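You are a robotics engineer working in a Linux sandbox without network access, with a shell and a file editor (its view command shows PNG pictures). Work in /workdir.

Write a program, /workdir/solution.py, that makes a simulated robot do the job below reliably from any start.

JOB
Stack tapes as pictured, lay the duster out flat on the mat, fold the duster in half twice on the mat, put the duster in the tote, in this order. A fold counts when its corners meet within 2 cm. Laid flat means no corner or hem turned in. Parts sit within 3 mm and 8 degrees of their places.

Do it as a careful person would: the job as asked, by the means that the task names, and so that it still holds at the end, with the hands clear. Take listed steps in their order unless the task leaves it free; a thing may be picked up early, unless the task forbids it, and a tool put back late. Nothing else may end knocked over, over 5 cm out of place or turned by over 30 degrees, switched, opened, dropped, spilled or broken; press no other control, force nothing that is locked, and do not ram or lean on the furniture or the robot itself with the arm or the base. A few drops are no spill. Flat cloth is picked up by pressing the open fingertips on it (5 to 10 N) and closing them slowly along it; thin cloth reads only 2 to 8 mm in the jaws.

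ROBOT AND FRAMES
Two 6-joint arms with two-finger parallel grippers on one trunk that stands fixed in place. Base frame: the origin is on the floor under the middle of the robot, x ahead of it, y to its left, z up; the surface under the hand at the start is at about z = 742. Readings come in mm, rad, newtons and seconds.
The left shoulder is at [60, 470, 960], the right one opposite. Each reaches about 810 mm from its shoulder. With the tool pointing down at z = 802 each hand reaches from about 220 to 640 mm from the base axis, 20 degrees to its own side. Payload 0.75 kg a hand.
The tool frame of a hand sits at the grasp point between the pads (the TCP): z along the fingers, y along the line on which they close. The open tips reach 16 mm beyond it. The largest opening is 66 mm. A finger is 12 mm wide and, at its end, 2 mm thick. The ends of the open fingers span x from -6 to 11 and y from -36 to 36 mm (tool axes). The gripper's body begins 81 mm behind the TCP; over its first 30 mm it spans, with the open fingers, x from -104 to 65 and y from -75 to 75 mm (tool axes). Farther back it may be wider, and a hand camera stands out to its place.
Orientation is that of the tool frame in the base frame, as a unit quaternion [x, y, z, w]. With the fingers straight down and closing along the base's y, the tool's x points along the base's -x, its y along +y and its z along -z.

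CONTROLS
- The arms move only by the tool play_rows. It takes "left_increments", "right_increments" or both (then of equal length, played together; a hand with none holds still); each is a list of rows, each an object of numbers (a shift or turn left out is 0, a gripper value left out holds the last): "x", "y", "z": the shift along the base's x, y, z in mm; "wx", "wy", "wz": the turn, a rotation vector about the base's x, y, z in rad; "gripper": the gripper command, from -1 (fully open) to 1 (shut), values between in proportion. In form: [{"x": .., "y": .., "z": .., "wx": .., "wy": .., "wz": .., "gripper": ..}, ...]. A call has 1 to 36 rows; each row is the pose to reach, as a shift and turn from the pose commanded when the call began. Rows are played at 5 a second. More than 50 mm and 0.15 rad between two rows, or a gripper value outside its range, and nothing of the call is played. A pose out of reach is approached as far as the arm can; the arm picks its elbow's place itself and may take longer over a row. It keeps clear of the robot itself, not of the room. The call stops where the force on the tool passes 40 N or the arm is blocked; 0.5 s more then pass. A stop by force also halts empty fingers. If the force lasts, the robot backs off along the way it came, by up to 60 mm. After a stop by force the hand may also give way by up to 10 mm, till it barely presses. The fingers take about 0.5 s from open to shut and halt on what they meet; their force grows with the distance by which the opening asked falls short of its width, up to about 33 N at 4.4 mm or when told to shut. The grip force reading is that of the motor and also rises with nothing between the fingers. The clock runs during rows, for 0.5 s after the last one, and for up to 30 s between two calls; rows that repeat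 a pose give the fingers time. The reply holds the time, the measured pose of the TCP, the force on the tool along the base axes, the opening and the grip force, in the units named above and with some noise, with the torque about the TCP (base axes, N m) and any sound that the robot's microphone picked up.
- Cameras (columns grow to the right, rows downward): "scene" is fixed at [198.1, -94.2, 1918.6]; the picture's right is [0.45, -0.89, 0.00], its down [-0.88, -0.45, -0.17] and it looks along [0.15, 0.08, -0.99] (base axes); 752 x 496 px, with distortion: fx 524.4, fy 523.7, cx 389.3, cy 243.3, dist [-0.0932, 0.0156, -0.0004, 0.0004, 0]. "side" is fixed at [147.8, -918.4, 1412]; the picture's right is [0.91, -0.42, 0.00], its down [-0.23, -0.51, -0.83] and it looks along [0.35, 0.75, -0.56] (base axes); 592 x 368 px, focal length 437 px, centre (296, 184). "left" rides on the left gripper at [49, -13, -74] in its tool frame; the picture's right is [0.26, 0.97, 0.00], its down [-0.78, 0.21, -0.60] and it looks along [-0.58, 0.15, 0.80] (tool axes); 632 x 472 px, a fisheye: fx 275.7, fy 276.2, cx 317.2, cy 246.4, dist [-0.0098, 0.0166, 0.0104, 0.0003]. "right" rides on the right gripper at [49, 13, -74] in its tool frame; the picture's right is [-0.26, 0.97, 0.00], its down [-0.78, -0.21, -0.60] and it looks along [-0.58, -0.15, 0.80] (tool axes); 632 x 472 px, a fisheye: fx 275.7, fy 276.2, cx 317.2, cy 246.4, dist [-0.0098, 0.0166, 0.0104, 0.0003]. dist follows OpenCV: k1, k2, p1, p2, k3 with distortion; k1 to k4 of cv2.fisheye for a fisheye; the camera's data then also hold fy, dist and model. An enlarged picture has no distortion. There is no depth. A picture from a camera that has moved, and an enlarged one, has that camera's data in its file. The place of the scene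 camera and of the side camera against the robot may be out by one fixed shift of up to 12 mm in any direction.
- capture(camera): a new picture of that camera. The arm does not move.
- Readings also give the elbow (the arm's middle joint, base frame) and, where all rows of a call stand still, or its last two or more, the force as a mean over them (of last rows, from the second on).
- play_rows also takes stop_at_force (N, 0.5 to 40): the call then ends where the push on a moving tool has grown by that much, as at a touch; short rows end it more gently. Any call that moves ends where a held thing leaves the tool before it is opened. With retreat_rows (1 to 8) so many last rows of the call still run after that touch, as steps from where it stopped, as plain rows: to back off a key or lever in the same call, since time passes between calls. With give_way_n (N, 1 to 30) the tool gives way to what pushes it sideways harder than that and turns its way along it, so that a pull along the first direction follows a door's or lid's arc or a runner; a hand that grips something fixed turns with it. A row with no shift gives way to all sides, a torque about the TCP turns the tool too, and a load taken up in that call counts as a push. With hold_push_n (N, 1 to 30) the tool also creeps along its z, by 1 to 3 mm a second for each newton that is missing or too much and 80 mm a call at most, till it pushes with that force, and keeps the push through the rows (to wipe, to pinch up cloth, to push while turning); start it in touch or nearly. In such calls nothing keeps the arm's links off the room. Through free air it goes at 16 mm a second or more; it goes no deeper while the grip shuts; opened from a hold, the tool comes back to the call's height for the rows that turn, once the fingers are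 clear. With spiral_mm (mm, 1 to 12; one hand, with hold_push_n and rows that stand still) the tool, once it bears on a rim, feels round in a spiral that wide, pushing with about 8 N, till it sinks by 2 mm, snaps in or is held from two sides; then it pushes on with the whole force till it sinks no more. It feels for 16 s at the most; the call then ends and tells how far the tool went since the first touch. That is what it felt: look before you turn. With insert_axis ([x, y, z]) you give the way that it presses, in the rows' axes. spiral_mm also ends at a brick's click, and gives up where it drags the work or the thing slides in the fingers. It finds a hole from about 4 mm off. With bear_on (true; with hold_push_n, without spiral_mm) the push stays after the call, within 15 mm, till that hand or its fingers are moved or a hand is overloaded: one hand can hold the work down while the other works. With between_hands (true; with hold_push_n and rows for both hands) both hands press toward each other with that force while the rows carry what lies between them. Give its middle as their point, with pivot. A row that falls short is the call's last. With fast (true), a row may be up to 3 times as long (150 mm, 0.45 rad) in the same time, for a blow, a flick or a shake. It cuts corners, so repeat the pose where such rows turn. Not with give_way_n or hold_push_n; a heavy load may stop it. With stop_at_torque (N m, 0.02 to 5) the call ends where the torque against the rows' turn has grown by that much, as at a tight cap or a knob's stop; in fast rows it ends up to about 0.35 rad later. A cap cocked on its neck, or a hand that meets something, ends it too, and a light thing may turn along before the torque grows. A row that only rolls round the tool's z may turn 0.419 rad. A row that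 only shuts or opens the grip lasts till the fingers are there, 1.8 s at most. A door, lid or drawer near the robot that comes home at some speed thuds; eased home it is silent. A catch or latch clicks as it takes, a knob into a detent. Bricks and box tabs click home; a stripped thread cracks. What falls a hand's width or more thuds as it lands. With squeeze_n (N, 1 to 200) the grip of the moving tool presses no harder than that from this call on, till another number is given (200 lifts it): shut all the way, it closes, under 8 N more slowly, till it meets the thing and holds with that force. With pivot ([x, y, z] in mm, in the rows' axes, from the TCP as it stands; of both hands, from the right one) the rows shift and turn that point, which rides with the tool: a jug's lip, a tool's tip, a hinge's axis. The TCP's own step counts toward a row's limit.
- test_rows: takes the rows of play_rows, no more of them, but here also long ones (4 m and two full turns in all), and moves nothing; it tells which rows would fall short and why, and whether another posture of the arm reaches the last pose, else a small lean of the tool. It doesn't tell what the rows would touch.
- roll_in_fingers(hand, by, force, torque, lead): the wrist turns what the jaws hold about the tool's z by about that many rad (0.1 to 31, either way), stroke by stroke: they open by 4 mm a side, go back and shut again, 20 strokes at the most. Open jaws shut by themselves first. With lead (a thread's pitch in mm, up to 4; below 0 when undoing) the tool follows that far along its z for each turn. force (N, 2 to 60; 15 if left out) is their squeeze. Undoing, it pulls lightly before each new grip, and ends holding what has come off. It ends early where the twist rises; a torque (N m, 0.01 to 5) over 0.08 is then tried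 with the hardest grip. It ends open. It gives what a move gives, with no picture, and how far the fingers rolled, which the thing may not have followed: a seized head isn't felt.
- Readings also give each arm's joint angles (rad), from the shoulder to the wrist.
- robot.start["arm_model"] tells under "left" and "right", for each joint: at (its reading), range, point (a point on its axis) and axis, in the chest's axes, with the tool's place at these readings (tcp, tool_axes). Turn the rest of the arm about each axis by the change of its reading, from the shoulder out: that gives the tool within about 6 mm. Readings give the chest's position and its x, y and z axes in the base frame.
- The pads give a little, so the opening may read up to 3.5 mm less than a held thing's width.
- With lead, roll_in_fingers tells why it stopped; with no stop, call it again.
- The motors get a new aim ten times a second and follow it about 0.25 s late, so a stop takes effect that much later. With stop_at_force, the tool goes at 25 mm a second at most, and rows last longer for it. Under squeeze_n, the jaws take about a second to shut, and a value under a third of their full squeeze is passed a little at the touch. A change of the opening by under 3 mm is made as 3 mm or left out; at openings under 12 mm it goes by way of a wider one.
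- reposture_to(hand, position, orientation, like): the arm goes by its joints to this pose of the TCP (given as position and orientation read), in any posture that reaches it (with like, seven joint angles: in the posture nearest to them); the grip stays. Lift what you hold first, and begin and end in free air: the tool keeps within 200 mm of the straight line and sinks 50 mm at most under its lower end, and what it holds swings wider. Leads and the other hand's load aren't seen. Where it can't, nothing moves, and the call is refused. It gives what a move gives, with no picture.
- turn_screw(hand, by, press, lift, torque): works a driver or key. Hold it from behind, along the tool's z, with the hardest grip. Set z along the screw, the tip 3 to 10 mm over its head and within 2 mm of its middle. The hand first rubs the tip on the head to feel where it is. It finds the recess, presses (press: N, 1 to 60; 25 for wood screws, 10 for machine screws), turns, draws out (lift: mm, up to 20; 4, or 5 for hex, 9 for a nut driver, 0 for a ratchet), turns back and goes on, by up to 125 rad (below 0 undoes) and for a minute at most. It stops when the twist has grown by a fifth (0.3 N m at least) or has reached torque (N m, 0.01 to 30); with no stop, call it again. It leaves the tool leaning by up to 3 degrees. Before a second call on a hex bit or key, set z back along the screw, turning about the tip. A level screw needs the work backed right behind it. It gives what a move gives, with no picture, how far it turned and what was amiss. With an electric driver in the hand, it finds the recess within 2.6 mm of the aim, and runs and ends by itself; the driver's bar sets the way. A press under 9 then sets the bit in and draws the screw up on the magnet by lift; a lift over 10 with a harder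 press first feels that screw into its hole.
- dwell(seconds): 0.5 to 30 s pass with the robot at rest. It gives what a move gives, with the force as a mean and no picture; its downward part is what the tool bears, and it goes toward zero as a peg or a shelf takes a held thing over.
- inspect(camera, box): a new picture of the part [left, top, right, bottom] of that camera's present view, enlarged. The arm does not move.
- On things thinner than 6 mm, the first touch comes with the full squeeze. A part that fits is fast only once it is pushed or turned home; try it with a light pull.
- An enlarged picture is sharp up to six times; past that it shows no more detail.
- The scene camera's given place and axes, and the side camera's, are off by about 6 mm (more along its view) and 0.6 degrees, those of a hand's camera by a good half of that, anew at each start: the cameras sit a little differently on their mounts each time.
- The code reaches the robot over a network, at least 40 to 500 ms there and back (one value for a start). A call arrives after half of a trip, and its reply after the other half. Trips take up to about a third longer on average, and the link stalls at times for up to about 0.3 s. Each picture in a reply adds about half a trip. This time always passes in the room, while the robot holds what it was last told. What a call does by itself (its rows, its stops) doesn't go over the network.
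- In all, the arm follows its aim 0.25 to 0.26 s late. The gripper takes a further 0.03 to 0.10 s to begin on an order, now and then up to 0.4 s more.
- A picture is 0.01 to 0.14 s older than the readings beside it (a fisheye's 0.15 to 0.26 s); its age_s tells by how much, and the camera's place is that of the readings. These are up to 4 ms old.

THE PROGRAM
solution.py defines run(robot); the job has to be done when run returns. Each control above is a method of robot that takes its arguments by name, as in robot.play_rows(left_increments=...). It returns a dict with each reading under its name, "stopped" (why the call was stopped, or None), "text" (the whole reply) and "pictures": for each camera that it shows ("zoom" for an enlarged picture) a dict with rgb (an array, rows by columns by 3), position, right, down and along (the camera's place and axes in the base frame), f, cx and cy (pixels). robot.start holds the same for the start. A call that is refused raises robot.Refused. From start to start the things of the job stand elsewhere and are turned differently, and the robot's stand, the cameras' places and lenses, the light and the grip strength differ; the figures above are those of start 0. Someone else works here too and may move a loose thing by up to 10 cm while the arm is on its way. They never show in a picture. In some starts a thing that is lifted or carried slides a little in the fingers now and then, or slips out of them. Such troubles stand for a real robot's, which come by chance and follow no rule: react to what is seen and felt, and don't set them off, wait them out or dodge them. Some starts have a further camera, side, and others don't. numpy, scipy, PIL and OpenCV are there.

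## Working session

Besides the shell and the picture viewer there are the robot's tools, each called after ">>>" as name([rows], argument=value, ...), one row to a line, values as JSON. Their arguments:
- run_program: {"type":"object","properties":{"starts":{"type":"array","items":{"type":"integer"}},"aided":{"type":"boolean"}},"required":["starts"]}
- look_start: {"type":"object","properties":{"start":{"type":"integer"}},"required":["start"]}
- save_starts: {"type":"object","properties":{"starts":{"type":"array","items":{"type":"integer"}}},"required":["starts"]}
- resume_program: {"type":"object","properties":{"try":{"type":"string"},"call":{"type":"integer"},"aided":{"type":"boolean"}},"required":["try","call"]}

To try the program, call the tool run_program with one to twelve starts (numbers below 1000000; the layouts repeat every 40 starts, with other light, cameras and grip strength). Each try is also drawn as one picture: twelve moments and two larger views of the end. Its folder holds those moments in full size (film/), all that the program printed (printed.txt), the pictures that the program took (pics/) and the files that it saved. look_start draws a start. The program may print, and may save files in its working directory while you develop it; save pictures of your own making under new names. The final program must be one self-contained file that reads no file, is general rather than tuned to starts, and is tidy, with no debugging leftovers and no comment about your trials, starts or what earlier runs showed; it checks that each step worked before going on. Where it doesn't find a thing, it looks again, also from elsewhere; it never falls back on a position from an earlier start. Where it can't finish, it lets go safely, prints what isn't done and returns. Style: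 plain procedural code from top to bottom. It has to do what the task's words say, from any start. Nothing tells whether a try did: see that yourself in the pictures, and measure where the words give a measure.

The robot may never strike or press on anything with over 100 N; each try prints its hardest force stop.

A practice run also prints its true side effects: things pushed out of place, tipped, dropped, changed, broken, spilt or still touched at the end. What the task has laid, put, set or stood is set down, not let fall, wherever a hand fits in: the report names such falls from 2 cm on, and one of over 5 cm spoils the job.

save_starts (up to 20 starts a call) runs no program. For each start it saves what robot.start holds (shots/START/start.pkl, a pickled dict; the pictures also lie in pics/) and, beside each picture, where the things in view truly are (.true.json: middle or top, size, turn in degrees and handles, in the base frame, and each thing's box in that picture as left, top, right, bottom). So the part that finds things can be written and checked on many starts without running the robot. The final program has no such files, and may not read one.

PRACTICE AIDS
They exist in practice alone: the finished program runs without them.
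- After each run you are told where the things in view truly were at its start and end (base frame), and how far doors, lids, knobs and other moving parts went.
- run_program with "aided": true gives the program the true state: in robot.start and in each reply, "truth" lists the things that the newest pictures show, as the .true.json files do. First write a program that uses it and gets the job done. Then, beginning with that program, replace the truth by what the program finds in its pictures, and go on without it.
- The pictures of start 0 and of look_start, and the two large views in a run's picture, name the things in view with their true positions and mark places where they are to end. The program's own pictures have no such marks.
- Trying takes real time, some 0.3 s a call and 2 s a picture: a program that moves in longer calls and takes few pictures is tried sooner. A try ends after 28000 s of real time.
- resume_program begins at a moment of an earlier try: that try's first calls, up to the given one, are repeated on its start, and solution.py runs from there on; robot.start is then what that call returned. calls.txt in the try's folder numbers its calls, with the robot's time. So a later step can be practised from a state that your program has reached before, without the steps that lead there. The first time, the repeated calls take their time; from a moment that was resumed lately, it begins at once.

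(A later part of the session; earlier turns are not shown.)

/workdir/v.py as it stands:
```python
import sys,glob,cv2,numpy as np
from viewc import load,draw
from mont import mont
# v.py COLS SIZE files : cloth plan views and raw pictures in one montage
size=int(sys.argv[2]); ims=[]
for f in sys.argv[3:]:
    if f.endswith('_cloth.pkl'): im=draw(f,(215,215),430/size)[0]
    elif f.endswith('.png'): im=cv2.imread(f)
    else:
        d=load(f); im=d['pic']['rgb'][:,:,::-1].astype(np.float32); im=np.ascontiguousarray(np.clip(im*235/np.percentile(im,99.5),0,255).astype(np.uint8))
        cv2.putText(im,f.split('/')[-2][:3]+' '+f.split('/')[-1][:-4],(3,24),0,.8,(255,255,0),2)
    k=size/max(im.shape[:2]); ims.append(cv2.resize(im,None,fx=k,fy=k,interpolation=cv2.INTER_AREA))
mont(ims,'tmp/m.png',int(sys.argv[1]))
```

```bash
cd /workdir; for s in 0 1 2 3; do echo "== $s"; sed -n '/TAPES DONE/,$p' runs/044_start$s/notes.txt | grep -v -e ' bed ' -e 'near \[' -e 'swept' -e '  span' | cut -c1-170; done
```

```text
== 0
[188 269s 198r] TAPES DONE
[190 269s 199r] cloth open 0.25 0.26 [[174, 358, 741], [213, 292, 754], [45, 311, 741], [47, 414, 741]]
[190 269s 199r] flat? open 0.247 sides [119.1 184.1 216.2 160.7] gaps [11.   6.6 47.3  2.7] stray 31.3 at [[-4.0, 266.0], [112.0, 237.0], [262.0, 344.0], [57.0, 414.0]]
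[190 269s 199r] ACTION hang
[190 269s 199r] take {'left': ([15.0, 265.0], 40, 0.0)} 
[203 294s 233r] lifted left tip [444.2 158.8 766.4] lag [0. 0. 0.] [-0.  0. -0.] F [1.8, -2.7, -4.7] w 2.5 gf 9.8
[210 315s 265r] cloth open 0.29 0.3 [[0, 74, 746], [-12, 148, 756], [-49, 403, 741], [-32, 254, 745]]
[210 315s 265r] flat? open 0.287 sides [337.5 100.6 370.1 124.5] gaps [23.8 35.  11.6 26.7] stray 30.7 at [[-99.0, 379.0], [-25.0, 50.0], [53.0, 114.0], [-21.0, 476.0]]
[210 315s 265r] diameter 378.0
[210 315s 265r] ACTION hang
[210 315s 265r] take {'left': ([7.0, 83.0], 77, 0.32)} 
[221 339s 293r] lifted left tip [427.3 -16.9 767.5] lag [ 0. -0.  0.] [-0. -0. -0.] F [9.0, -13.1, -4.7] w 1.8 gf 33.4
[228 360s 329r] cloth open 0.39 0.4 [[-40, 445, 767], [41, 173, 744], [-40, 60, 748], [-23, 216, 745]]
[228 360s 329r] flat? open 0.387 sides [227.2 451.5 116.2 349.6] gaps [ 18.6 109.1  92.6   4.1] stray 66.7 at [[-134.0, 130.0], [45.0, -9.0], [92.0, 441.0], [-22.0, 461.0
[228 360s 329r] diameter 397.0
[228 360s 329r] ACTION slant
[228 360s 329r] take {'left': ([-23.0, 451.0], -81, 0.0), 'right': ([-100.0, 112.0], 39, 0.0)} 
[240 379s 361r] stopped: stopped in row 6 (right hand): the held thing left the tool; the commanded pose is now the measured one
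[242 389s 386r] lifted left tip [400.2 314.1 780.2] lag [0. 0. 0.] [ 0.  0. -0.] F [-0.8, 0.0, -5.8] w 2.2 gf 32.9
[242 389s 386r] lifted right tip [333.2   4.1 776.9] lag [ 0. -0.  0.] [-0.  0. -0.] F [0.2, 0.1, -4.2] w 3.6 gf 5.2
[243 393s 398r] taut 297 away False swing 0.21
[246 402s 420r] down [-114.6  188.1] left tip [305.8  66.6 755.1] lag [-0.3 -0.3 -0.9] [ 0.3 -0.  -0.2] F [0.4, -1.3, 2.7] w 2.2 gf 33.1
[246 402s 420r] down [-113.9 -106.6] right tip [ 304.6 -228.1  755.8] lag [ 0.2  1.7 -0.3] [ 0.1 -0.4 -0.2] F [1.8, 1.3, 4.2] w 3.6 gf 5.0
[252 415s 432r] cloth open 0.45 0.46 [[-120, 192, 755], [17, -46, 744], [-49, -108, 749], [74, 51, 743]]
[252 415s 432r] flat? open 0.449 sides [146.  171.7 259.9 407.8] gaps [59.4 11.5  0.7 38.6] stray 31.0 at [[-168.0, -160.0], [-26.0, -125.0], [60.0, 23.0], [-84.0, 239.0]
[252 415s 432r] hems []
[252 415s 432r] ACTION hang
[252 415s 432r] take {'left': ([-110.0, 205.0], -73, 0.0)} 
[265 436s 464r] lifted left tip [313.   66.8 772. ] lag [0. 0. 0.] [ 0. -0. -0.] F [1.9, -2.2, -5.1] w 6.5 gf 19.7
[272 454s 494r] cloth open 0.44 0.44 [[-60, 454, 759], [32, 174, 755], [-108, 54, 744], [-38, 217, 741]]
[272 454s 494r] flat? open 0.436 sides [108.1 234.  265.  377.5] gaps [15.7  5.6 10.2 14.8] stray 27.0 at [[-176.0, 132.0], [-106.0, 49.0], [43.0, 229.0], [-35.0, 482.0]]
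[272 454s 494r] diameter 421.0
[272 454s 494r] ACTION slant
[272 454s 494r] take {'left': ([-47.0, 465.0], -68, 0.0), 'right': ([-72.0, 100.0], 141, 0.0)} 
[285 481s 541r] lifted left tip [373.9 328.6 778.7] lag [0. 0. 0.] [ 0. -0.  0.] F [0.7, 0.4, -5.9] w 2.5 gf 33.3
[285 481s 541r] lifted right tip [328.4 -16.1 766.2] lag [0. 0. 0.] [-0.  0. -0.] F [0.6, 1.1, -4.6] w 2.2 gf 6.5
[286 486s 552r] taut 328 away False swing 0.12
[289 495s 571r] down [-112.7  206.8] left tip [307.8  85.2 756.5] lag [1.5 2.7 0.5] [ 0.1 -0.2 -0.1] F [0.4, -1.9, 3.5] w 2.5 gf 33.1
[289 495s 571r] down [-113.  -125.6] right tip [ 305.4 -247.2  757.4] lag [ 1.1 -1.7  1.4] [ 0.1 -0.3 -0.3] F [2.2, 1.9, 3.4] w 2.2 gf 6.1
[294 506s 594r] cloth open 0.35 0.36 [[-113, 208, 746], [34, -33, 749], [-92, -183, 747], [15, 9, 743]]
[294 506s 594r] flat? open 0.348 sides [ 70.4 257.7 240.8 424.9] gaps [31.3  9.9 53.3  6.6] stray 43.6 at [[-120.0, -200.0], [-57.0, -166.0], [77.0, 53.0], [-92.0, 225.0]
[294 506s 594r] ACTION hang
[294 506s 594r] take {'left': ([-103.0, 219.0], -76, 0.0)} 
[307 531s 632r] lifted left tip [315.1  83.9 772.6] lag [ 0. -0.  0.] [-0.  0.  0.] F [-0.6, 0.4, -6.3] w 2.9 gf 32.8
[314 549s 661r] cloth open 0.42 0.44 [[-57, 443, 741], [27, 268, 744], [-64, 42, 746], [-39, 223, 741]]
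[314 549s 661r] flat? open 0.420 sides [ 70.4 274.3 238.4 374.1] gaps [17.7  1.6  6.8  4.5] stray 15.9 at [[-126.0, 97.0], [-75.0, 48.0], [89.0, 268.0], [-49.0, 463.0]]
[314 549s 661r] diameter 415.0
[314 549s 661r] ACTION slant
[314 549s 661r] take {'left': ([4.0, 377.0], -143, 0.0), 'right': ([-66.0, 50.0], 107, 0.0)} 
[323 563s 679r] stopped: stopped in row 6 (right hand): the held thing left the tool; the commanded pose is now the measured one
[325 567s 685r] lifted left tip [407.8 247.  780.1] lag [0. 0. 0.] [ 0. -0.  0.] F [0.0, -1.6, -4.9] w 1.8 gf 32.7
[325 567s 685r] lifted right tip [345.8 -60.1 776.4] lag [0. 0. 0.] [-0.  0.  0.] F [0.2, 0.3, -4.6] w 2.2 gf 33.2
[326 572s 692r] taut 290 away False swing 0.19
[329 581s 707r] down [-111.5  187. ] left tip [308.9  65.5 755.5] lag [ 2.8  1.9 -0.6] [ 0.4  0.1 -0.3] F [0.9, -1.2, 2.3] w 1.8 gf 32.7
[329 581s 707r] down [-114.5 -104.6] right tip [ 304.  -226.1  754.4] lag [-0.4  0.5 -1.6] [-0.3 -0.3 -0.3] F [-0.2, -0.2, 2.3] w 2.2 gf 32.8
[335 590s 716r] cloth open 0.44 0.45 [[-51, 235, 741], [49, 107, 759], [-102, -124, 771], [76, 13, 743]]
[335 590s 716r] flat? open 0.441 sides [251.1 179.4 180.2 478.3] gaps [22.4  2.8 31.9 87.2] stray 32.8 at [[-107.0, -149.0], [76.0, 23.0], [32.0, 197.0], [-91.0, 329.0]]
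[335 590s 716r] hems [7.2]
[335 590s 716r] ACTION hem
[335 590s 716r] take {'left': ([-91.0, 201.0], 4, 0.0), 'right': ([-96.0, -106.0], 52, 0.0)} top
[347 610s 746r] lifted left tip [323.2  86.1 774. ] lag [0. 0. 0.] [ 0.  0. -0.] F [1.3, -2.1, -5.5] w 2.2 gf 33.1
[347 610s 746r] lifted right tip [ 316.8 -231.1  780.5] lag [0. 0. 0.] [-0. -0. -0.] F [0.6, 0.2, -5.2] w 1.4 gf 33.0
[348 615s 753r] taut 295 away False swing 0.01
[351 625s 771r] down [-133.   148.1] left tip [287.1  26.7 755.5] lag [-2.8  0.8 -0.5] [ 0.  -0.3  0.1] F [1.1, -1.2, 3.3] w 2.2 gf 33.0
[351 625s 771r] down [-128.  -147.9] right tip [ 290.2 -269.3  757.4] lag [ 2.1 -0.5  1.4] [-0.3 -0.1  0.2] F [1.8, 0.9, 2.9] w 1.4 gf 33.0
[357 634s 780r] cloth open 0.54 0.55 [[-97, 192, 741], [-3, 57, 752], [-117, -171, 749], [65, 4, 743]]
[357 634s 780r] flat? open 0.539 sides [297.7 301.6 334.3 281.2] gaps [161.5  18.6  21.7  46.5] stray 125.2 at [[-313.0, 45.0], [-141.0, -198.0], [94.0, -9.0], [-119.0, 2
[357 634s 780r] ACTION hang
[357 634s 780r] take {'left': ([-102.0, 198.0], -88, 0.0)} 
[371 656s 805r] lifted left tip [315.8  63.4 769.5] lag [ 0. -0. -0.] [-0. -0. -0.] F [0.4, -1.5, -4.8] w 3.6 gf 32.8
[378 675s 835r] cloth open 0.40 0.41 [[-39, 438, 743], [-144, 236, 745], [-14, 70, 745], [13, 193, 745]]
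[378 675s 835r] flat? open 0.397 sides [255.3 208.6 483.2 125.5] gaps [ 37.6   6.4 106.9   8.7] stray 47.1 at [[-112.0, 363.0], [-78.0, 110.0], [97.0, -2.0], [-35.0, 462.
[378 675s 835r] diameter 400.0
[378 675s 835r] ACTION slant
[378 675s 835r] take {'left': ([-39.0, 447.0], -89, 0.0), 'right': ([-68.0, 120.0], 51, 0.0)} 
[391 701s 867r] lifted left tip [377.1 308.7 777.4] lag [0. 0. 0.] [ 0. -0. -0.] F [1.7, -1.1, -4.5] w 3.6 gf 7.2
[391 701s 867r] lifted right tip [358.    7.1 763.7] lag [0. 0. 0.] [ 0. -0. -0.] F [-0.2, 0.6, -5.1] w 2.5 gf 7.0
[392 706s 875r] taut 283 away False swing 0.06
[395 715s 891r] down [-114.8  182.5] left tip [305.5  61.  753.9] lag [-0.7  1.1 -2. ] [ 0.1 -0.4 -0.3] F [1.0, -1.3, 3.4] w 3.6 gf 7.3
[395 715s 891r] down [-112.6  -99.8] right tip [ 305.9 -221.4  756.2] lag [1.5 1.4 0.2] [ 0.2 -0.2 -0.2] F [-0.2, 0.5, 2.5] w 2.5 gf 7.1
[397 724s 901r] Traceback (most recent call last):
  File "solution.py", line 1683, in g
    try: f(Spy(robot))
         ~^^^^^^^^^^^^
  File "solution.py", line 1722, in run
    o = lay_flat(); note('FLAT')
  File "solution.py", line 1447, in lay_flat
    raise Unfinished("the duster could not be laid flat")
<run_path>.Unfinished: the duster could not be laid flat

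== 1
[162 251s 184r] TAPES DONE
[164 251s 186r] cloth open 0.26 0.26 [[211, 347, 741], [223, 265, 753], [85, 364, 741], [118, 436, 741]]
[164 251s 186r] flat? open 0.256 sides [137.2 181.  227.6 129.5] gaps [ 6.3  2.5 48.5  0.9] stray 31.3 at [[18.0, 346.0], [122.0, 256.0], [292.0, 318.0], [103.0, 444.0]]
[164 251s 186r] ACTION hang
[164 251s 186r] take {'left': ([217.0, 277.0], 92, 0.64)} 
[178 273s 214r] lifted left tip [664.7 236.5 756.8] lag [-0.  0.  0.] [-0.  0.  0.] F [13.4, -6.2, -5.3] w 2.3 gf 28.0
[185 296s 247r] cloth open 0.29 0.3 [[-42, 163, 795], [-52, 413, 756], [-35, 168, 751], [23, 57, 743]]
[185 296s 247r] flat? open 0.294 sides [291.  476.2  28.7 246.7] gaps [  8.8 120.6   8.9   0.5] stray 32.1 at [[-89.0, 187.0], [98.0, -36.0], [-10.0, 427.0], [-38.0, 428.
[185 296s 247r] diameter 376.0
[185 296s 247r] ACTION hang
[185 296s 247r] take {'left': ([14.0, 66.0], 80, 0.4)} 
[197 316s 271r] lifted left tip [467.3  25.5 764.1] lag [0. 0. 0.] [ 0. -0.  0.] F [9.5, -13.8, -4.7] w 2.0 gf 28.0
[204 338s 304r] cloth open 0.55 0.55 [[-128, 253, 741], [29, 30, 755], [-109, 179, 747], [-47, 421, 741]]
[204 338s 304r] flat? open 0.551 sides [300.9 271.8 381.   98.9] gaps [15.  38.  24.2  5.9] stray 28.6 at [[-66.0, 428.0], [-170.0, 146.0], [72.0, 23.0], [30.0, 402.0]]
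[204 338s 304r] diameter 401.0
[204 338s 304r] ACTION slant
[204 338s 304r] take {'left': ([-91.0, 335.0], -25, 0.0), 'right': ([32.0, 38.0], 80, 0.48)} 
[215 356s 327r] stopped: stopped in row 6 (left hand): the held thing left the tool; the commanded pose is now the measured one
[217 365s 338r] lifted left tip [370.  266.8 780.4] lag [0. 0. 0.] [-0. -0.  0.] F [0.7, 0.6, -5.7] w 2.7 gf 3.7
[217 365s 338r] lifted right tip [489.3  -9.7 778.6] lag [0. 0. 0.] [ 0.  0. -0.] F [6.4, 8.5, -3.9] w 3.1 gf 8.4
[218 370s 347r] taut 281 away False swing -0.40
[221 379s 364r] down [-150.2  180. ] left tip [303.3 115.7 756.7] lag [ 0.  -0.3  0.7] [-0.3 -0.   0.1] F [1.2, -0.9, 2.9] w 2.7 gf 4.0
[221 379s 364r] down [-150.6  -98.9] right tip [ 305.6 -163.2  758. ] lag [-0.5  1.5  2. ] [ 0.2 -0.5  0.4] F [1.0, 1.1, 1.5] w 3.1 gf 8.6
[227 391s 374r] cloth open 0.46 0.47 [[29, 6, 743], [-173, -118, 750], [-53, 75, 744], [-83, 242, 741]]
[227 391s 374r] flat? open 0.458 sides [293.3 234.8 266.5 135.1] gaps [ 2.5  1.   0.5 26. ] stray 25.1 at [[-170.0, 180.0], [-169.0, -113.0], [24.0, 19.0], [-69.0, 269.0]
[227 391s 374r] hems []
[227 391s 374r] ACTION hang
[227 391s 374r] take {'left': ([-162.0, -109.0], 8, 0.64)} 
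[240 413s 399r] lifted left tip [ 307.9 -167.1  759.9] lag [0. 0. 0.] [0. 0. 0.] F [5.3, -13.4, -6.4] w 2.0 gf 28.1
[247 433s 426r] cloth open 0.46 0.46 [[-57, 120, 745], [-91, 388, 743], [-44, 193, 750], [-58, 68, 757]]
[247 433s 426r] flat? open 0.456 sides [141.9 172.2 337.7 309.1] gaps [ 2.5  7.5 16.6 43.3] stray 23.3 at [[-148.0, 172.0], [-64.0, 57.0], [82.0, 148.0], [-42.0, 462.0]]
[247 433s 426r] diameter 355.0
[247 433s 426r] ACTION hang
[247 433s 426r] take {'left': ([-63.0, 72.0], 73, 0.08)} 
[258 457s 457r] lifted left tip [392.2  30.7 769.2] lag [0. 0. 0.] [ 0. -0.  0.] F [10.1, -14.2, -2.9] w 2.7 gf 8.0
[265 479s 498r] cloth open 0.39 0.39 [[-42, 124, 751], [37, 30, 745], [-66, 250, 741], [-48, 419, 759]]
[265 479s 498r] flat? open 0.394 sides [274.2 215.6 459.  163.6] gaps [114.2   1.   29.2  44.4] stray 78.9 at [[-179.0, 396.0], [-121.0, 129.0], [61.0, 13.0], [-29.0, 463
[265 479s 498r] diameter 401.0
[265 479s 499r] ACTION slant
[265 479s 499r] take {'left': ([-46.0, 416.0], -67, 0.0), 'right': ([-44.0, 83.0], 84, 0.36)} 
[275 495s 519r] stopped: stopped in row 6 (left hand): the force on the tool passed its limit at 40 N (the readings are from after the stop); the commanded pose is now th
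[277 504s 532r] lifted left tip [407.9 347.  781.1] lag [0. 0. 0.] [-0.  0. -0.] F [-0.2, 0.0, -5.5] w 2.7 gf 3.4
[277 504s 532r] lifted right tip [411.6  31.5 776.6] lag [0. 0. 0.] [ 0.  0. -0.] F [1.1, 1.6, -3.8] w 1.6 gf 28.1
[278 509s 540r] taut 295 away False swing -0.00
[281 518s 554r] down [-149.1  187.9] left tip [304.3 123.6 756.2] lag [1.  0.4 0.2] [-0.3 -0.3  0.4] F [0.9, -0.7, 2.9] w 2.7 gf 3.2
[281 518s 554r] down [-148.  -105.7] right tip [ 308.3 -170.   759.5] lag [2.1 1.7 3.5] [ 0.5 -0.4 -0.3] F [1.3, 1.0, 2.8] w 1.6 gf 28.2
[287 527s 561r] cloth open 0.49 0.5 [[-144, -69, 757], [-49, -121, 747], [87, 73, 748], [-167, 198, 752]]
[287 527s 561r] flat? open 0.492 sides [217.   38.2 243.2  52.8] gaps [41.9  0.9 18.7  0.9] stray 244.1 at [[-122.0, 145.0], [77.0, 57.0], [102.0, 86.0], [-114.0, 197.0]]
[287 527s 561r] hems [8.1]
[287 527s 561r] ACTION hem
[287 527s 561r] take {'left': ([-158.0, 172.0], -97, 0.0), 'right': ([62.0, 74.0], 164, 0.6)} top
[299 553s 592r] lifted left tip [293.9 111.9 773.8] lag [0. 0. 0.] [ 0. -0.  0.] F [0.7, -2.4, -4.8] w 2.7 gf 3.5
[299 553s 592r] lifted right tip [513.5   7.9 763.6] lag [0. 0. 0.] [ 0. -0.  0.] F [10.8, 8.6, -5.4] w 0.0 gf 21.6
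[299 553s 592r] GIVE UP {'left': 2.7, 'right': 0.0}
[308 569s 611r] cloth open 0.50 0.51 [[-144, -69, 757], [-49, -121, 747], [87, 73, 743], [-170, 210, 749]]
[308 569s 611r] flat? open 0.503 sides [ 13.8 277.  330.4 370.1] gaps [ 7.4  9.  18.3 34.9] stray 60.4 at [[-97.0, -119.0], [-84.0, -123.0], [102.0, 82.0], [-188.0, 240.0
[308 569s 611r] ACTION hang
[308 569s 611r] take {'left': ([-164.0, 203.0], -62, 0.0)} 
[322 591s 636r] lifted left tip [296.9 127.9 775.8] lag [0. 0. 0.] [-0. -0. -0.] F [0.1, -0.5, -5.2] w 2.3 gf 3.9
[329 609s 662r] cloth open 0.41 0.42 [[-137, 162, 743], [-78, 1, 749], [-41, 177, 743], [-47, 410, 753]]
[329 609s 662r] flat? open 0.411 sides [447.2 230.9 349.9  77.4] gaps [ 3.1 87.9 24.8 25.8] stray 36.2 at [[-86.0, 382.0], [-136.0, -63.0], [38.0, 89.0], [-28.0, 432.0]]
[329 609s 662r] diameter 412.0
[329 609s 662r] ACTION slant
[329 609s 662r] take {'left': ([-46.0, 406.0], -97, 0.0), 'right': ([-2.0, 64.0], 147, 0.24)} 
[340 633s 691r] lifted left tip [397.9 324.7 776.5] lag [-0.  0.  0.] [ 0. -0. -0.] F [3.6, -0.2, -4.4] w 1.6 gf 27.3
[340 633s 691r] lifted right tip [434.8   8.7 764.3] lag [0. 0. 0.] [ 0.  0. -0.] F [2.5, 2.9, -4.5] w 1.6 gf 27.4
[341 637s 699r] taut 302 away False swing -0.11
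[344 646s 715r] down [-148.4  190.7] left tip [305.  126.4 757.5] lag [ 1.7 -0.1  1.5] [-0.1 -0.2  0.2] F [1.1, -1.2, 2.7] w 1.6 gf 28.1
[344 646s 715r] down [-147.2 -109.2] right tip [ 309.1 -173.5  758.4] lag [2.8 1.5 2.5] [ 0.7 -0.6  0.1] F [2.2, 1.6, 2.6] w 1.6 gf 28.2
[350 655s 724r] cloth open 0.49 0.5 [[81, 49, 743], [-155, -150, 743], [-2, -30, 760], [-139, 208, 762]]
[350 655s 724r] flat? open 0.491 sides [259.5 398.1 296.8 295.9] gaps [178.1  90.1  13.9   8.8] stray 135.1 at [[-331.0, -8.0], [-195.0, -230.0], [93.0, 44.0], [-145.0, 2
[350 655s 724r] hems [4.8 5.3]
[350 655s 724r] ACTION hem
[350 655s 724r] take {'left': ([-147.0, 188.0], -122, 0.0), 'right': ([53.0, 50.0], 164, 0.44)} top
[359 670s 750r] stopped: stopped in row 5 (left hand): the held thing left the tool; the commanded pose is now the measured one
< truncated lines 169-205 >
...oth open 0.44 0.45 [[-170, 224, 750], [37, 45, 749], [-169, -179, 743], [-33, 6, 743]]
[238 436s 397r] flat? open 0.435 sides [189.  231.8 267.2 399.5] gaps [  4.3 141.1   5.3   0.9] stray 97.4 at [[-159.0, -179.0], [30.0, -185.0], [42.0, 47.0], [-160.0, 22
[238 436s 397r] ACTION hang
[238 436s 397r] take {'left': ([-163.0, 217.0], -81, 0.0)} 
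[249 454s 420r] stopped: stopped in row 6 (left hand): the force on the tool passed its limit at 40 N (the readings are from after the stop); the commanded pose is now th
[251 460s 426r] lifted left tip [309.3 146.8 780.4] lag [0. 0. 0.] [ 0.  0. -0.] F [0.4, 0.6, -4.6] w 2.8 gf 29.1
[258 479s 458r] cloth open 0.38 0.4 [[-50, 422, 744], [-77, 186, 743], [-89, 8, 744], [2, 180, 754]]
[258 479s 458r] flat? open 0.381 sides [201.3 462.  147.9 394.6] gaps [ 23.2 124.3 105.9  11.9] stray 81.7 at [[-145.0, 46.0], [32.0, -50.0], [66.0, 411.0], [-80.0, 435.0
[258 479s 458r] diameter 424.0
[258 479s 458r] ACTION slant
[258 479s 458r] take {'left': ([-59.0, 424.0], -98, 0.0), 'right': ([-118.0, 60.0], 32, 0.0)} 
[269 498s 485r] stopped: stopped in row 6 (right hand): the held thing left the tool; the commanded pose is now the measured one
[271 504s 493r] lifted left tip [405.6 337.2 780.7] lag [0. 0. 0.] [ 0. -0. -0.] F [0.8, 1.0, -5.5] w 2.6 gf 29.1
[271 504s 493r] lifted right tip [360.4  -5.2 775.5] lag [0. 0. 0.] [-0.  0. -0.] F [1.5, 2.6, -5.5] w 1.8 gf 29.0
[272 508s 504r] taut 326 away False swing 0.13
[275 518s 523r] down [-165.3  203.3] left tip [305.4 134.9 755.1] lag [ 0.5  0.3 -0.9] [ 0.  -0.4 -0.1] F [1.2, -1.3, 2.7] w 2.6 gf 28.9
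[275 518s 523r] down [-164.9 -124.6] right tip [ 306.1 -193.   756.7] lag [ 0.9 -1.1  0.8] [ 0.4 -0.4 -0.3] F [1.2, 0.3, 2.6] w 1.8 gf 28.4
[281 530s 534r] cloth open 0.54 0.55 [[-145, 220, 746], [58, 50, 756], [-148, -183, 745], [3, 15, 743]]
[281 530s 534r] flat? open 0.539 sides [290.1 371.5 292.9 315.1] gaps [188.9  54.5  12.8   1.8] stray 144.1 at [[-360.0, -9.0], [-174.0, -231.0], [73.0, 47.0], [-156.0, 2
[281 530s 534r] hems []
[281 530s 534r] ACTION hang
[281 530s 534r] take {'left': ([-160.0, 222.0], -75, 0.0)} 
[294 558s 568r] lifted left tip [313.2 140.2 772.6] lag [0. 0. 0.] [-0.  0.  0.] F [-0.3, -0.3, -5.1] w 1.9 gf 29.2
[301 578s 600r] cloth open 0.33 0.35 [[-42, 427, 747], [-4, 216, 751], [-1, 17, 743], [-80, 223, 741]]
[301 578s 600r] flat? open 0.332 sides [332.2 178.5 462.8 114.2] gaps [77.   5.3 51.5 11.9] stray 54.2 at [[-152.0, 422.0], [-103.0, 93.0], [37.0, -17.0], [-40.0, 440.0]]
[301 578s 600r] diameter 422.0
[301 578s 600r] ACTION slant
[301 578s 600r] take {'left': ([-62.0, 429.0], -76, 0.0), 'right': ([-77.0, 83.0], 38, 0.12)} 
[312 598s 625r] stopped: stopped in row 6 (left hand): the held thing left the tool; the commanded pose is now the measured one
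[314 604s 632r] lifted left tip [413.3 348.6 780.5] lag [-0.  0.  0.] [ 0. -0.  0.] F [-0.1, -0.4, -6.0] w 2.5 gf 29.0
[314 604s 632r] lifted right tip [401.8  21.1 774.3] lag [0. 0. 0.] [ 0. -0.  0.] F [-0.2, 0.2, -5.6] w 1.8 gf 28.7
[315 609s 641r] taut 308 away False swing 0.04
[318 618s 665r] down [-165.5  194.2] left tip [305.2 125.8 756.6] lag [0.3 0.3 0.6] [ 0.  -0.3 -0.1] F [0.2, -1.6, 2.6] w 2.4 gf 29.1
[318 618s 665r] down [-164.9 -114.5] right tip [ 306.1 -182.8  755.7] lag [ 1.  -0.1 -0.2] [ 0.1 -0.1  0.4] F [0.9, 0.3, 2.5] w 1.8 gf 29.2
[324 644s 704r] cloth open 0.35 0.37 [[-160, 208, 741], [-29, -22, 755], [-138, -186, 743], [-104, -9, 743]]
[324 644s 704r] flat? open 0.351 sides [452.1 128.  199.6 226.1] gaps [15.9 58.4 16.5 20.2] stray 34.8 at [[-160.0, 229.0], [-184.0, -223.0], [-81.0, -147.0], [-28.0, 46.
[324 644s 704r] ACTION hang
[324 644s 704r] take {'left': ([-177.0, 210.0], -73, 0.0)} 
[338 673s 742r] lifted left tip [296.9 131.4 774.4] lag [0. 0. 0.] [ 0.  0. -0.] F [-0.6, 0.1, -6.2] w 2.3 gf 10.0
[345 692s 770r] cloth open 0.38 0.4 [[-41, 418, 748], [-7, 192, 755], [-38, 8, 743], [-101, 212, 741]]
[345 692s 770r] flat? open 0.385 sides [186.  443.   85.7 327. ] gaps [19.2 36.4 26.6 28. ] stray 22.2 at [[-144.0, 114.0], [-18.0, -23.0], [-17.0, 420.0], [-101.0, 438.0
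[345 692s 770r] diameter 426.0
[345 692s 770r] ACTION slant
[345 692s 770r] take {'left': ([-66.0, 426.0], -74, 0.0), 'right': ([-79.0, 50.0], 43, 0.0)} 
[355 711s 791r] stopped: stopped in row 4 (left hand): the force on the tool passed its limit at 40 N (the readings are from after the stop); the commanded pose is now th
[357 716s 798r] lifted left tip [402.1 362.7 780.9] lag [0. 0. 0.] [ 0. -0. -0.] F [-0.2, -0.3, -5.2] w 1.8 gf 29.1
[357 716s 798r] lifted right tip [395.  -14.3 777.1] lag [0. 0. 0.] [ 0. -0.  0.] F [2.8, 6.6, -3.9] w 2.3 gf 28.3
[358 720s 808r] taut 364 away False swing 0.02
[361 730s 825r] down [-165.1  223.3] left tip [305.6 154.9 756.1] lag [0.8 1.3 0.2] [ 0.  -0.2 -0. ] F [1.6, -0.6, 2.5] w 1.8 gf 29.0
[361 730s 825r] down [-166.1 -143.4] right tip [ 305.  -211.8  754.9] lag [-0.2 -0.9 -1.1] [-0.  -0.   0.1] F [0.7, 0.8, 3.4] w 2.2 gf 28.9
[366 744s 840r] cloth open 0.41 0.43 [[-160, 243, 757], [-2, 9, 756], [-141, -191, 743], [-83, 25, 743]]
[366 744s 840r] flat? open 0.409 sides [188.1 199.3 307.2 495.8] gaps [ 59.3 119.    5.9  19.6] stray 89.8 at [[-185.0, -234.0], [-1.0, -191.0], [6.0, 8.0], [-169.0, 261.
[366 744s 840r] ACTION hang
[366 744s 840r] take {'left': ([-161.0, 237.0], -94, 0.0)} 
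[376 760s 858r] stopped: stopped in row 4 (left hand): the force on the tool passed its limit at 40 N (the readings are from after the stop); the commanded pose is now th
[378 769s 869r] lifted left tip [310.2 166.6 779. ] lag [0. 0. 0.] [-0. -0.  0.] F [0.3, 0.0, -6.4] w 2.1 gf 4.0
[382 786s 894r] Traceback (most recent call last):
  File "solution.py", line 1683, in g
    try: f(Spy(robot))
         ~^^^^^^^^^^^^
  File "solution.py", line 1722, in run
    o = lay_flat(); note('FLAT')
  File "solution.py", line 1447, in lay_flat
    raise Unfinished("the duster could not be laid flat")
<run_path>.Unfinished: the duster could not be laid flat

== 3
[165 252s 181r] TAPES DONE
[167 252s 183r] cloth open 0.24 0.25 [[161, 349, 741], [199, 268, 755], [45, 308, 741], [36, 407, 741]]
[167 252s 183r] flat? open 0.243 sides [116.  291.5 304.6  89.1] gaps [  4.9   8.3 142.2   3. ] stray 38.2 at [[-1.0, 291.0], [94.0, 223.0], [339.0, 381.0], [35.0, 372.0]
[167 252s 183r] ACTION hang
[167 252s 183r] take {'left': ([42.0, 400.0], -46, 0.0)} 
[177 266s 202r] stopped: stopped in row 6 (left hand): the force on the tool passed its limit at 40 N (the readings are from after the stop); the commanded pose is now th
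[179 275s 213r] lifted left tip [515.7 430.5 777.6] lag [0. 0. 0.] [0. 0. 0.] F [-0.7, 0.8, -4.3] w 2.1 gf 4.7
[186 295s 242r] cloth open 0.42 0.44 [[-124, 63, 743], [-73, -67, 746], [34, 45, 743], [-55, 335, 757]]
[186 295s 242r] flat? open 0.424 sides [310.1 227.8 382.1 212.1] gaps [11.6 86.4 37.5 41. ] stray 47.2 at [[-132.0, 186.0], [-138.0, -124.0], [47.0, 10.0], [-46.0, 381.0]
[186 295s 242r] diameter 407.0
[186 295s 242r] ACTION slant
[186 295s 242r] take {'left': ([-54.0, 333.0], -95, 0.0), 'right': ([-11.0, -20.0], 149, 0.28)} 
[197 315s 266r] lifted left tip [413.9 347.8 778.3] lag [0. 0. 0.] [-0. -0.  0.] F [1.9, -0.5, -5.2] w 1.7 gf 32.6
[197 315s 266r] lifted right tip [445.2  18.2 764.9] lag [0. 0. 0.] [0. 0. 0.] F [5.5, 5.0, -4.6] w 1.5 gf 32.6
[198 319s 275r] taut 314 away False swing -0.09
[201 328s 295r] down [-168.4  198. ] left tip [305.4 230.3 755.7] lag [ 0.7  1.1 -0.2] [ 0.  -0.1  0.2] F [1.0, -0.1, 2.4] w 1.7 gf 33.2
[201 328s 295r] down [-169.3 -115.5] right tip [304.9 -83.2 755.4] lag [-0.4  1.4 -0.6] [ 0.1 -0.5  0.3] F [1.0, 1.2, 2.4] w 1.5 gf 32.9
[207 337s 304r] cloth open 0.60 0.61 [[-31, -32, 743], [-142, -167, 743], [86, 34, 743], [-174, 210, 745]]
[207 337s 304r] flat? open 0.602 sides [310.4 422.2 344.7 298.8] gaps [181.5 102.7  10.2  37.7] stray 154.2 at [[-355.0, 7.0], [-202.0, -264.0], [95.0, 36.0], [-177.0, 24
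[207 337s 304r] hems []
[207 337s 304r] ACTION hang
[207 337s 304r] take {'left': ([-170.0, 203.0], -61, 0.0)} 
[221 359s 330r] lifted left tip [309.6 224.5 780.3] lag [0. 0. 0.] [-0.  0.  0.] F [2.4, -1.0, -2.9] w 1.7 gf 32.8
[228 377s 358r] cloth open 0.46 0.47 [[-89, 136, 743], [-121, -80, 743], [-42, 100, 744], [-58, 335, 751]]
[228 377s 358r] flat? open 0.458 sides [194.8 196.2 202.3 477.2] gaps [31.6  9.9 11.9 34.4] stray 17.4 at [[-142.0, -104.0], [19.0, 5.0], [41.0, 200.0], [-72.0, 368.0]]
[228 377s 358r] diameter 422.0
[228 377s 358r] ACTION slant
[228 377s 358r] take {'left': ([-4.0, 253.0], -152, 0.0), 'right': ([-118.0, -74.0], 67, 0.0)} 
[238 393s 378r] stopped: stopped in row 6 (right hand): the held thing left the tool; the commanded pose is now the measured one
[240 398s 383r] lifted left tip [447.4 280.7 778.4] lag [ 0.  0. -0.] [0. 0. 0.] F [-0.7, -0.4, -5.4] w 2.1 gf 32.6
[240 398s 383r] lifted right tip [357.6 -35.8 777.1] lag [0. 0. 0.] [ 0.  0. -0.] F [1.1, 0.8, -4.1] w 1.9 gf 33.1
[241 402s 390r] taut 307 away False swing 0.28
[244 411s 406r] down [-168.7  195. ] left tip [305.  227.3 755.9] lag [ 0.2  1.4 -0.1] [-0.1 -0.5 -0.2] F [1.3, -1.3, 2.8] w 2.1 gf 33.3
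[244 411s 406r] down [-167.3 -113. ] right tip [306.9 -80.7 756.1] lag [1.8 0.8 0.1] [ 0.2  0.1 -0. ] F [0.4, 0.4, 2.2] w 1.7 gf 33.2
[250 421s 415r] cloth open 0.50 0.51 [[54, 44, 743], [-171, -125, 754], [27, 106, 743], [-156, 277, 741]]
[250 421s 415r] flat? open 0.500 sides [303.1 293.1 367.6 273.8] gaps [194.2   3.1  17.3  53.4] stray 140.3 at [[-361.0, 109.0], [-165.0, -123.0], [68.0, 55.0], [-186.0, 
[250 421s 415r] hems []
[250 421s 415r] ACTION hang
[250 421s 415r] take {'left': ([-156.0, 268.0], -84, 0.0)} 
[259 433s 429r] stopped: stopped in row 5 (left hand): the force on the tool passed its limit at 48 N (the readings are from after the stop); the commanded pose is now th
[261 438s 434r] lifted left tip [314.5 310.2 784. ] lag [0. 0. 0.] [-0. -0.  0.] F [0.7, 0.1, -5.5] w 1.7 gf 33.0
[268 458s 462r] cloth open 0.47 0.48 [[-80, 36, 744], [-34, -71, 751], [-35, 35, 751], [-55, 323, 746]]
[268 458s 462r] flat? open 0.474 sides [315.7 446.4 188.8 382.6] gaps [ 14.7 136.  140.5  49.6] stray 109.5 at [[-180.0, 17.0], [80.0, -163.0], [114.0, 282.0], [-49.0, 37
[268 458s 462r] diameter 403.0
[268 458s 462r] ACTION slant
[268 458s 462r] take {'left': ([-57.0, 320.0], -68, 0.0), 'right': ([-120.0, -17.0], 55, 0.0)} 
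[278 475s 482r] stopped: stopped in row 5 (right hand): the force on the tool passed its limit at 40 N (the readings are from after the stop); the commanded pose is now t
[280 480s 487r] lifted left tip [414.  353.8 779.9] lag [0. 0. 0.] [ 0. -0. -0.] F [-0.5, -0.1, -5.4] w 1.7 gf 33.2
[280 480s 487r] lifted right tip [354.8  17.9 775.9] lag [0. 0. 0.] [ 0.  0. -0.] F [0.3, 0.2, -3.9] w 1.7 gf 32.6
[281 484s 494r] taut 325 away False swing 0.18
[284 493s 511r] down [-169.8  202.4] left tip [303.9 234.7 755.8] lag [-0.8 -0.  -0.2] [-0.1 -0.4 -0.2] F [2.2, -1.4, 2.8] w 1.7 gf 32.9
[284 493s 511r] down [-168.5 -122. ] right tip [305.7 -89.7 755. ] lag [ 0.6  0.5 -1. ] [0.2 0.3 0. ] F [1.0, 1.1, 3.3] w 1.5 gf 33.2
[290 504s 520r] cloth open 0.66 0.67 [[94, 67, 743], [-82, -176, 745], [-26, -42, 745], [-174, 215, 751]]
[290 504s 520r] flat? open 0.661 sides [105.  321.9 310.  367. ] gaps [ 0.2 15.9  5.5  9.1] stray 17.0 at [[-169.0, -136.0], [-83.0, -196.0], [99.0, 69.0], [-165.0, 231.0
[290 504s 520r] hems []
[290 504s 520r] ACTION hang
[290 504s 520r] take {'left': ([-165.0, 214.0], -59, 0.0)} 
[300 519s 536r] stopped: stopped in row 5 (left hand): the force on the tool passed its limit at 48 N (the readings are from after the stop); the commanded pose is now th
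[302 523s 540r] lifted left tip [307.5 248.4 781.4] lag [0. 0. 0.] [-0. -0.  0.] F [-0.6, 0.2, -5.9] w 1.7 gf 32.6
[309 542s 575r] cloth open 0.56 0.57 [[39, 54, 743], [-79, -67, 751], [-36, 49, 746], [-63, 336, 752]]
[309 542s 575r] flat? open 0.557 sides [161.6 225.8 298.2 374.9] gaps [14.9 13.2 15.3 31.4] stray 14.1 at [[-200.0, 22.0], [-78.0, -84.0], [58.0, 97.0], [-60.0, 370.0]]
[309 542s 575r] diameter 412.0
[309 542s 575r] ACTION slant
[309 542s 575r] take {'left': ([-59.0, 332.0], -93, 0.0), 'right': ([-159.0, -3.0], 45, 0.0)} 
[319 558s 594r] stopped: stopped in row 4 (right hand): the force on the tool passed its limit at 40 N (the readings are from after the stop); the commanded pose is now t
[321 563s 600r] lifted left tip [411.1 363.7 781.3] lag [0. 0. 0.] [0. 0. 0.] F [-0.2, -0.4, -4.8] w 1.5 gf 32.6
[321 563s 600r] lifted right tip [314.8  27.4 774.9] lag [0. 0. 0.] [ 0. -0. -0.] F [1.4, 3.8, -4.4] w 1.7 gf 33.1
[322 567s 607r] taut 333 away False swing 0.28
[325 576s 626r] down [-168.1  207. ] left tip [305.6 239.3 755.4] lag [ 0.9  0.4 -0.6] [ 0.2 -0.3  0.1] F [1.2, 0.3, 2.6] w 1.5 gf 32.5
[325 576s 626r] down [-168.  -125.4] right tip [306.2 -93.1 757.2] lag [1.1 1.2 1.2] [ 0.1 -0.  -0.1] F [0.8, 1.1, 2.2] w 1.5 gf 33.2
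[330 585s 635r] cloth open 0.66 0.66 [[96, 62, 744], [-81, -178, 749], [-25, -44, 745], [-174, 212, 748]]
[330 585s 635r] flat? open 0.655 sides [102.5 320.1 309.6 368. ] gaps [ 1.1 18.2  5.   9. ] stray 17.7 at [[-168.0, -141.0], [-83.0, -198.0], [101.0, 64.0], [-162.0, 227.
[330 585s 635r] hems []
[330 585s 635r] ACTION hang
[330 585s 635r] take {'left': ([-164.0, 211.0], -61, 0.0)} 
[341 601s 651r] stopped: stopped in row 3 (left hand): the force on the tool passed its limit at 43 N (the readings are from after the stop); the commanded pose is now th
[343 605s 655r] lifted left tip [303.2 251.4 781.4] lag [0. 0. 0.] [ 0. -0. -0.] F [-0.5, 0.3, -3.9] w 1.7 gf 33.4
[350 624s 684r] cloth open 0.56 0.57 [[35, 50, 748], [-82, -70, 752], [-41, 58, 744], [-63, 334, 753]]
[350 624s 684r] flat? open 0.565 sides [168.4 225.6 304.5 375.2] gaps [16.9 14.4 12.4 35.1] stray 15.4 at [[-204.0, 26.0], [-80.0, -88.0], [57.0, 91.0], [-60.0, 372.0]]
[350 624s 684r] hems [6.5]
[350 624s 684r] ACTION hem
[350 624s 684r] take {'left': ([-54.0, 322.0], -148, 0.0), 'right': ([27.0, 55.0], 140, 0.72)} 
[364 653s 729r] lifted left tip [395.8 344.9 778.3] lag [0. 0. 0.] [0. 0. 0.] F [1.1, -0.6, -4.7] w 1.5 gf 34.1
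[364 653s 729r] lifted right tip [486.3  95.3 756.2] lag [ 0. -0.  0.] [ 0. -0.  0.] F [8.1, 8.4, -5.9] w 1.5 gf 32.7
[372 666s 757r] taut 285 away True swing -0.35
[375 676s 777r] down [145.3 140.8] left tip [619.1 173.6 757.6] lag [ 1.2 -1.7  1.6] [-0.3 -0.4 -0. ] F [-3.4, 1.7, 2.9] w 1.5 gf 33.3
[375 676s 777r] down [ 145.3 -141.5] right tip [ 619.6 -108.7  757.1] lag [1.3 1.  1.1] [ 0.5 -0.2  0.2] F [-7.9, -4.5, 2.0] w 1.5 gf 33.3
[377 680s 781r] Traceback (most recent call last):
  File "solution.py", line 1683, in g
    try: f(Spy(robot))
         ~^^^^^^^^^^^^
  File "solution.py", line 1722, in run
    o = lay_flat(); note('FLAT')
  File "solution.py", line 1447, in lay_flat
    raise Unfinished("the duster could not be laid flat")
<run_path>.Unfinished: the duster could not be laid flat
```

```bash
cd /workdir && cat viewc.py mont.py; python3 v.py 6 320 $(ls runs/044_start0/*_cloth.pkl) $(ls runs/044_start3/*_cloth.pkl)
```

```text
import sys,glob,pickle,cv2,numpy as np
import solution as s
from mont import mont
def load(f):
    d=pickle.load(open(f,'rb')); d['pic']['rgb']=cv2.imdecode(d['pic']['png'],1); return d
def draw(f,half=(230,300),step=1.3,mid=None):
    d=load(f); o=d.get('outline'); m=(o.min(0)+o.max(0))/2 if mid is None else mid
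    im,org=s.plan_view(d['pic'],m,half,744,step); im=np.maximum(im,0); im=np.ascontiguousarray(np.clip(im*230/np.percentile(im,99),0,255).astype(np.uint8)[::-1,::-1,::-1])
    P=lambda p:(int(im.shape[1]-1-(p[1]-org[1])/step),int(im.shape[0]-1-(p[0]-org[0])/step))
    for k,c in enumerate(d.get('corners',[])): cv2.circle(im,P(c),3,(0,0,255),-1)
    for c in d.get('marks',[]): cv2.circle(im,P(c),6,(255,0,0),1)
    cv2.putText(im,f.split('/')[-2][4:]+' '+f.split('/')[-1][:3]+' '+str(d['truth'].get('duster',{}).get('lies_open',''))+' '+str(d.get('tag') or ''),(3,14),0,.45,(255,255,0),1)
    return im,P,d
if __name__=='__main__':
    cols=int(sys.argv[1]); h=int(sys.argv[2]); step=float(sys.argv[3])
    mont([draw(f,(h,h),step)[0] for f in sys.argv[4:]],'tmp/m.png',cols)
import sys, cv2, numpy as np, os
def mont(files, out, cols=3, w=None):
    ims=[cv2.imread(f) if isinstance(f,str) else f for f in files]
    if w: ims=[cv2.resize(i,(w,int(i.shape[0]*w/i.shape[1])),interpolation=cv2.INTER_AREA) for i in ims]
    H=max(i.shape[0] for i in ims); W=max(i.shape[1] for i in ims)
    rows=(len(ims)+cols-1)//cols
    o=np.zeros((rows*H,cols*W,3),np.uint8)
    for k,i in enumerate(ims):
        i=i.copy()
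        if isinstance(files[k],str): cv2.putText(i,os.path.basename(files[k])[:-4],(3,14),0,0.5,(255,255,0),1)
        o[k//cols*H:k//cols*H+i.shape[0],k%cols*W:k%cols*W+i.shape[1]]=i
    cv2.imwrite(out,o)
if __name__=='__main__':
    mont(sys.argv[4:],sys.argv[1],int(sys.argv[2]),int(sys.argv[3]) or None)
```

View /workdir/tmp/m.png

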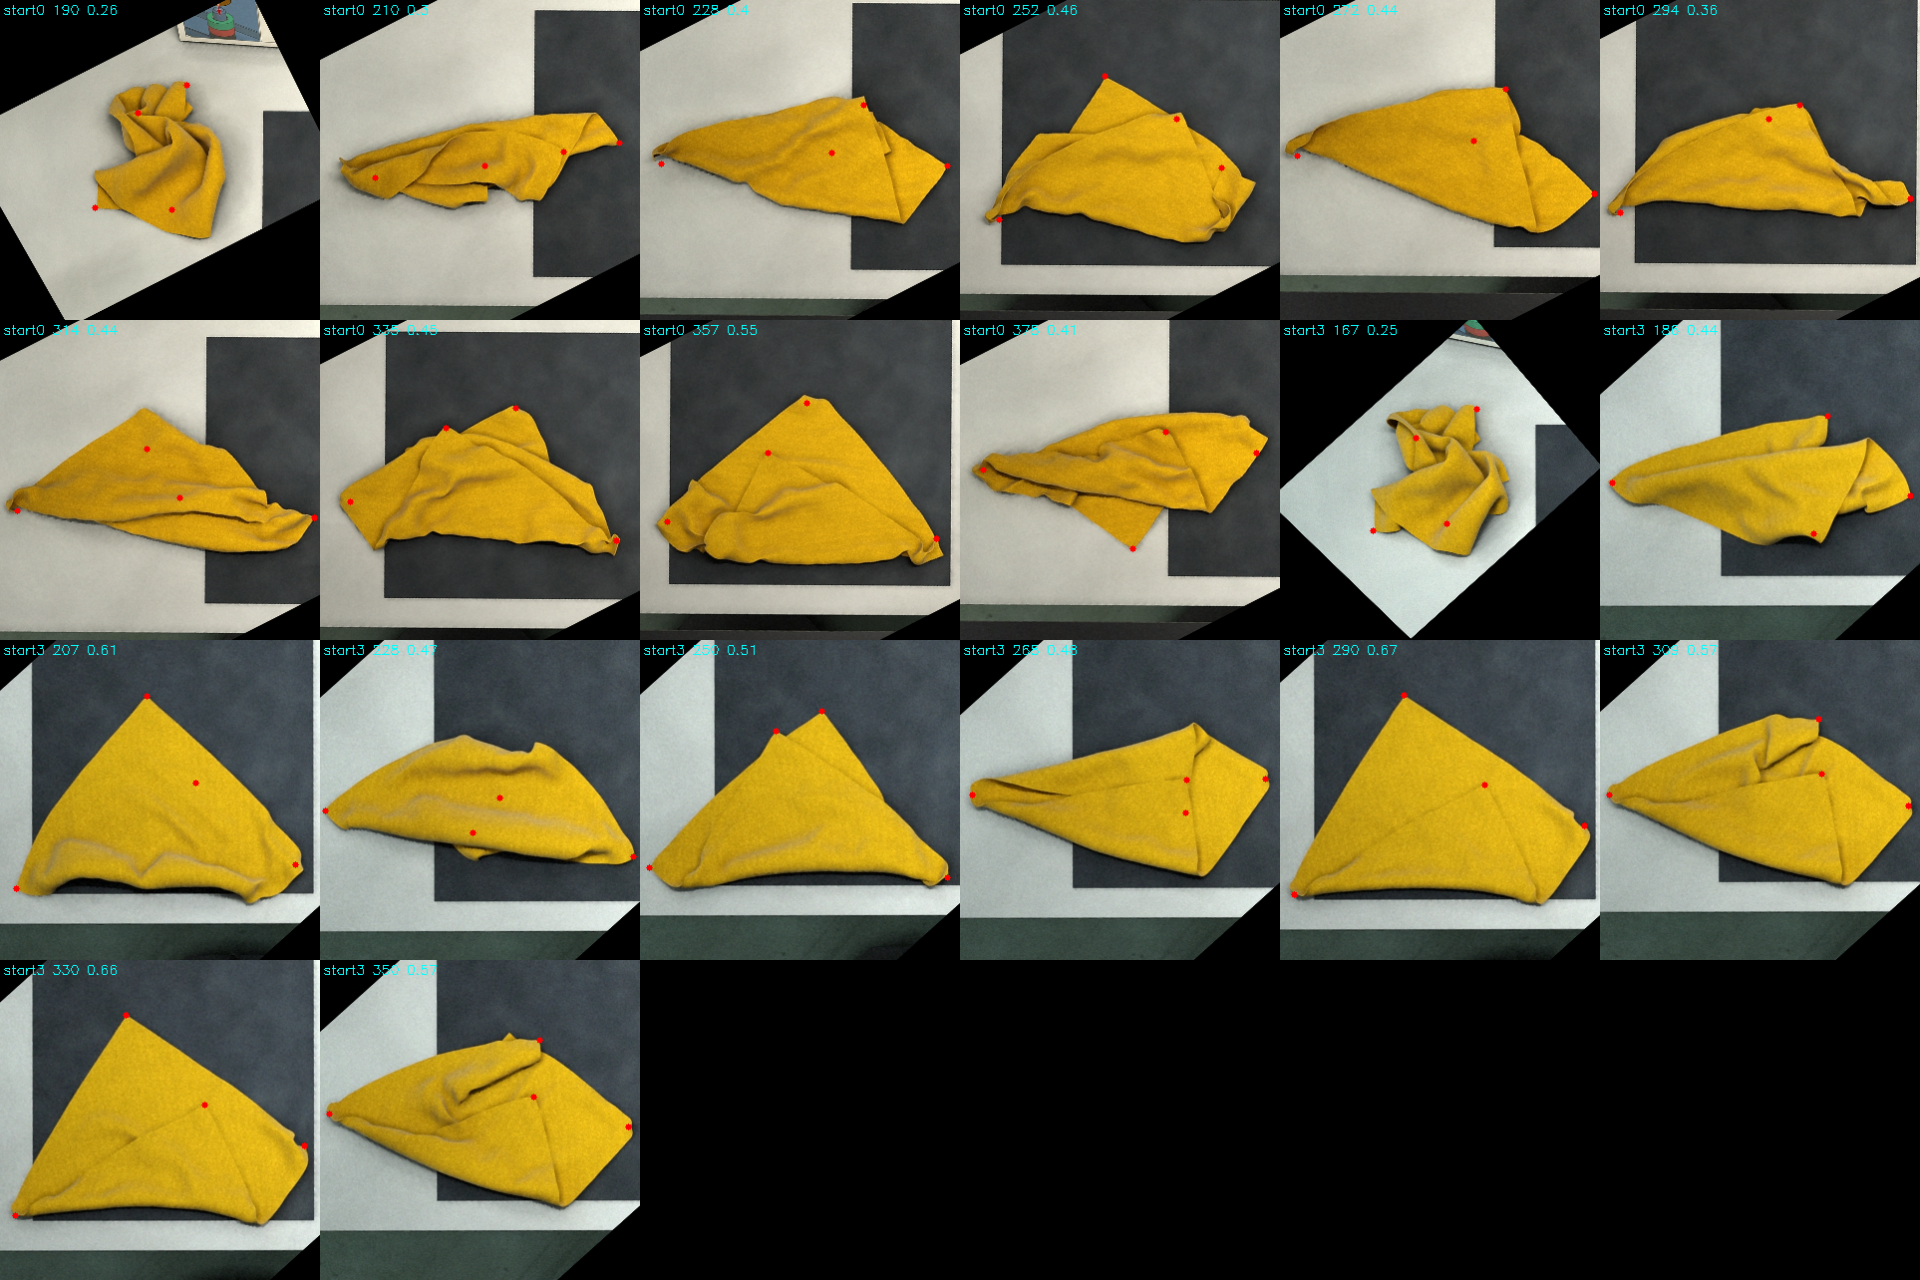

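```bash
cd /workdir && for s in 1 2 4 5 6 7 8 10 12 17; do echo "$s: $(grep -e ACTION -e 'GIVE UP' runs/044_start$s/notes.txt | awk '{printf "%s ", ($4=="ACTION")?$5:"(giveup)"}')"; done; python3 v.py 8 240 $(ls runs/044_start{1,2,4,5}/*_cloth.pkl)
```

```text
1: hang hang slant hang hang slant hem (giveup) hang slant hem (giveup) 
2: hang hang slant hang slant hang slant hang slant hang 
4: hang hang slant hang slant (giveup) hang slant (giveup) hang slant hang 
5: hang slant hang hang slant hang slant hang slant hang 
6: hang slant hem 
7: hang slant hem hem hang slant hem hem (giveup) hem (giveup) hang 
8: hang hang hang hang slant hem hem hang slant hang 
10: hang (giveup) hang hang hang slant hang slant hang slant hang 
12: hang slant hang slant hem hem hang slant hang slant 
17: hang hang slant hang (giveup) hang hang slant hang slant hang (giveup) 
```

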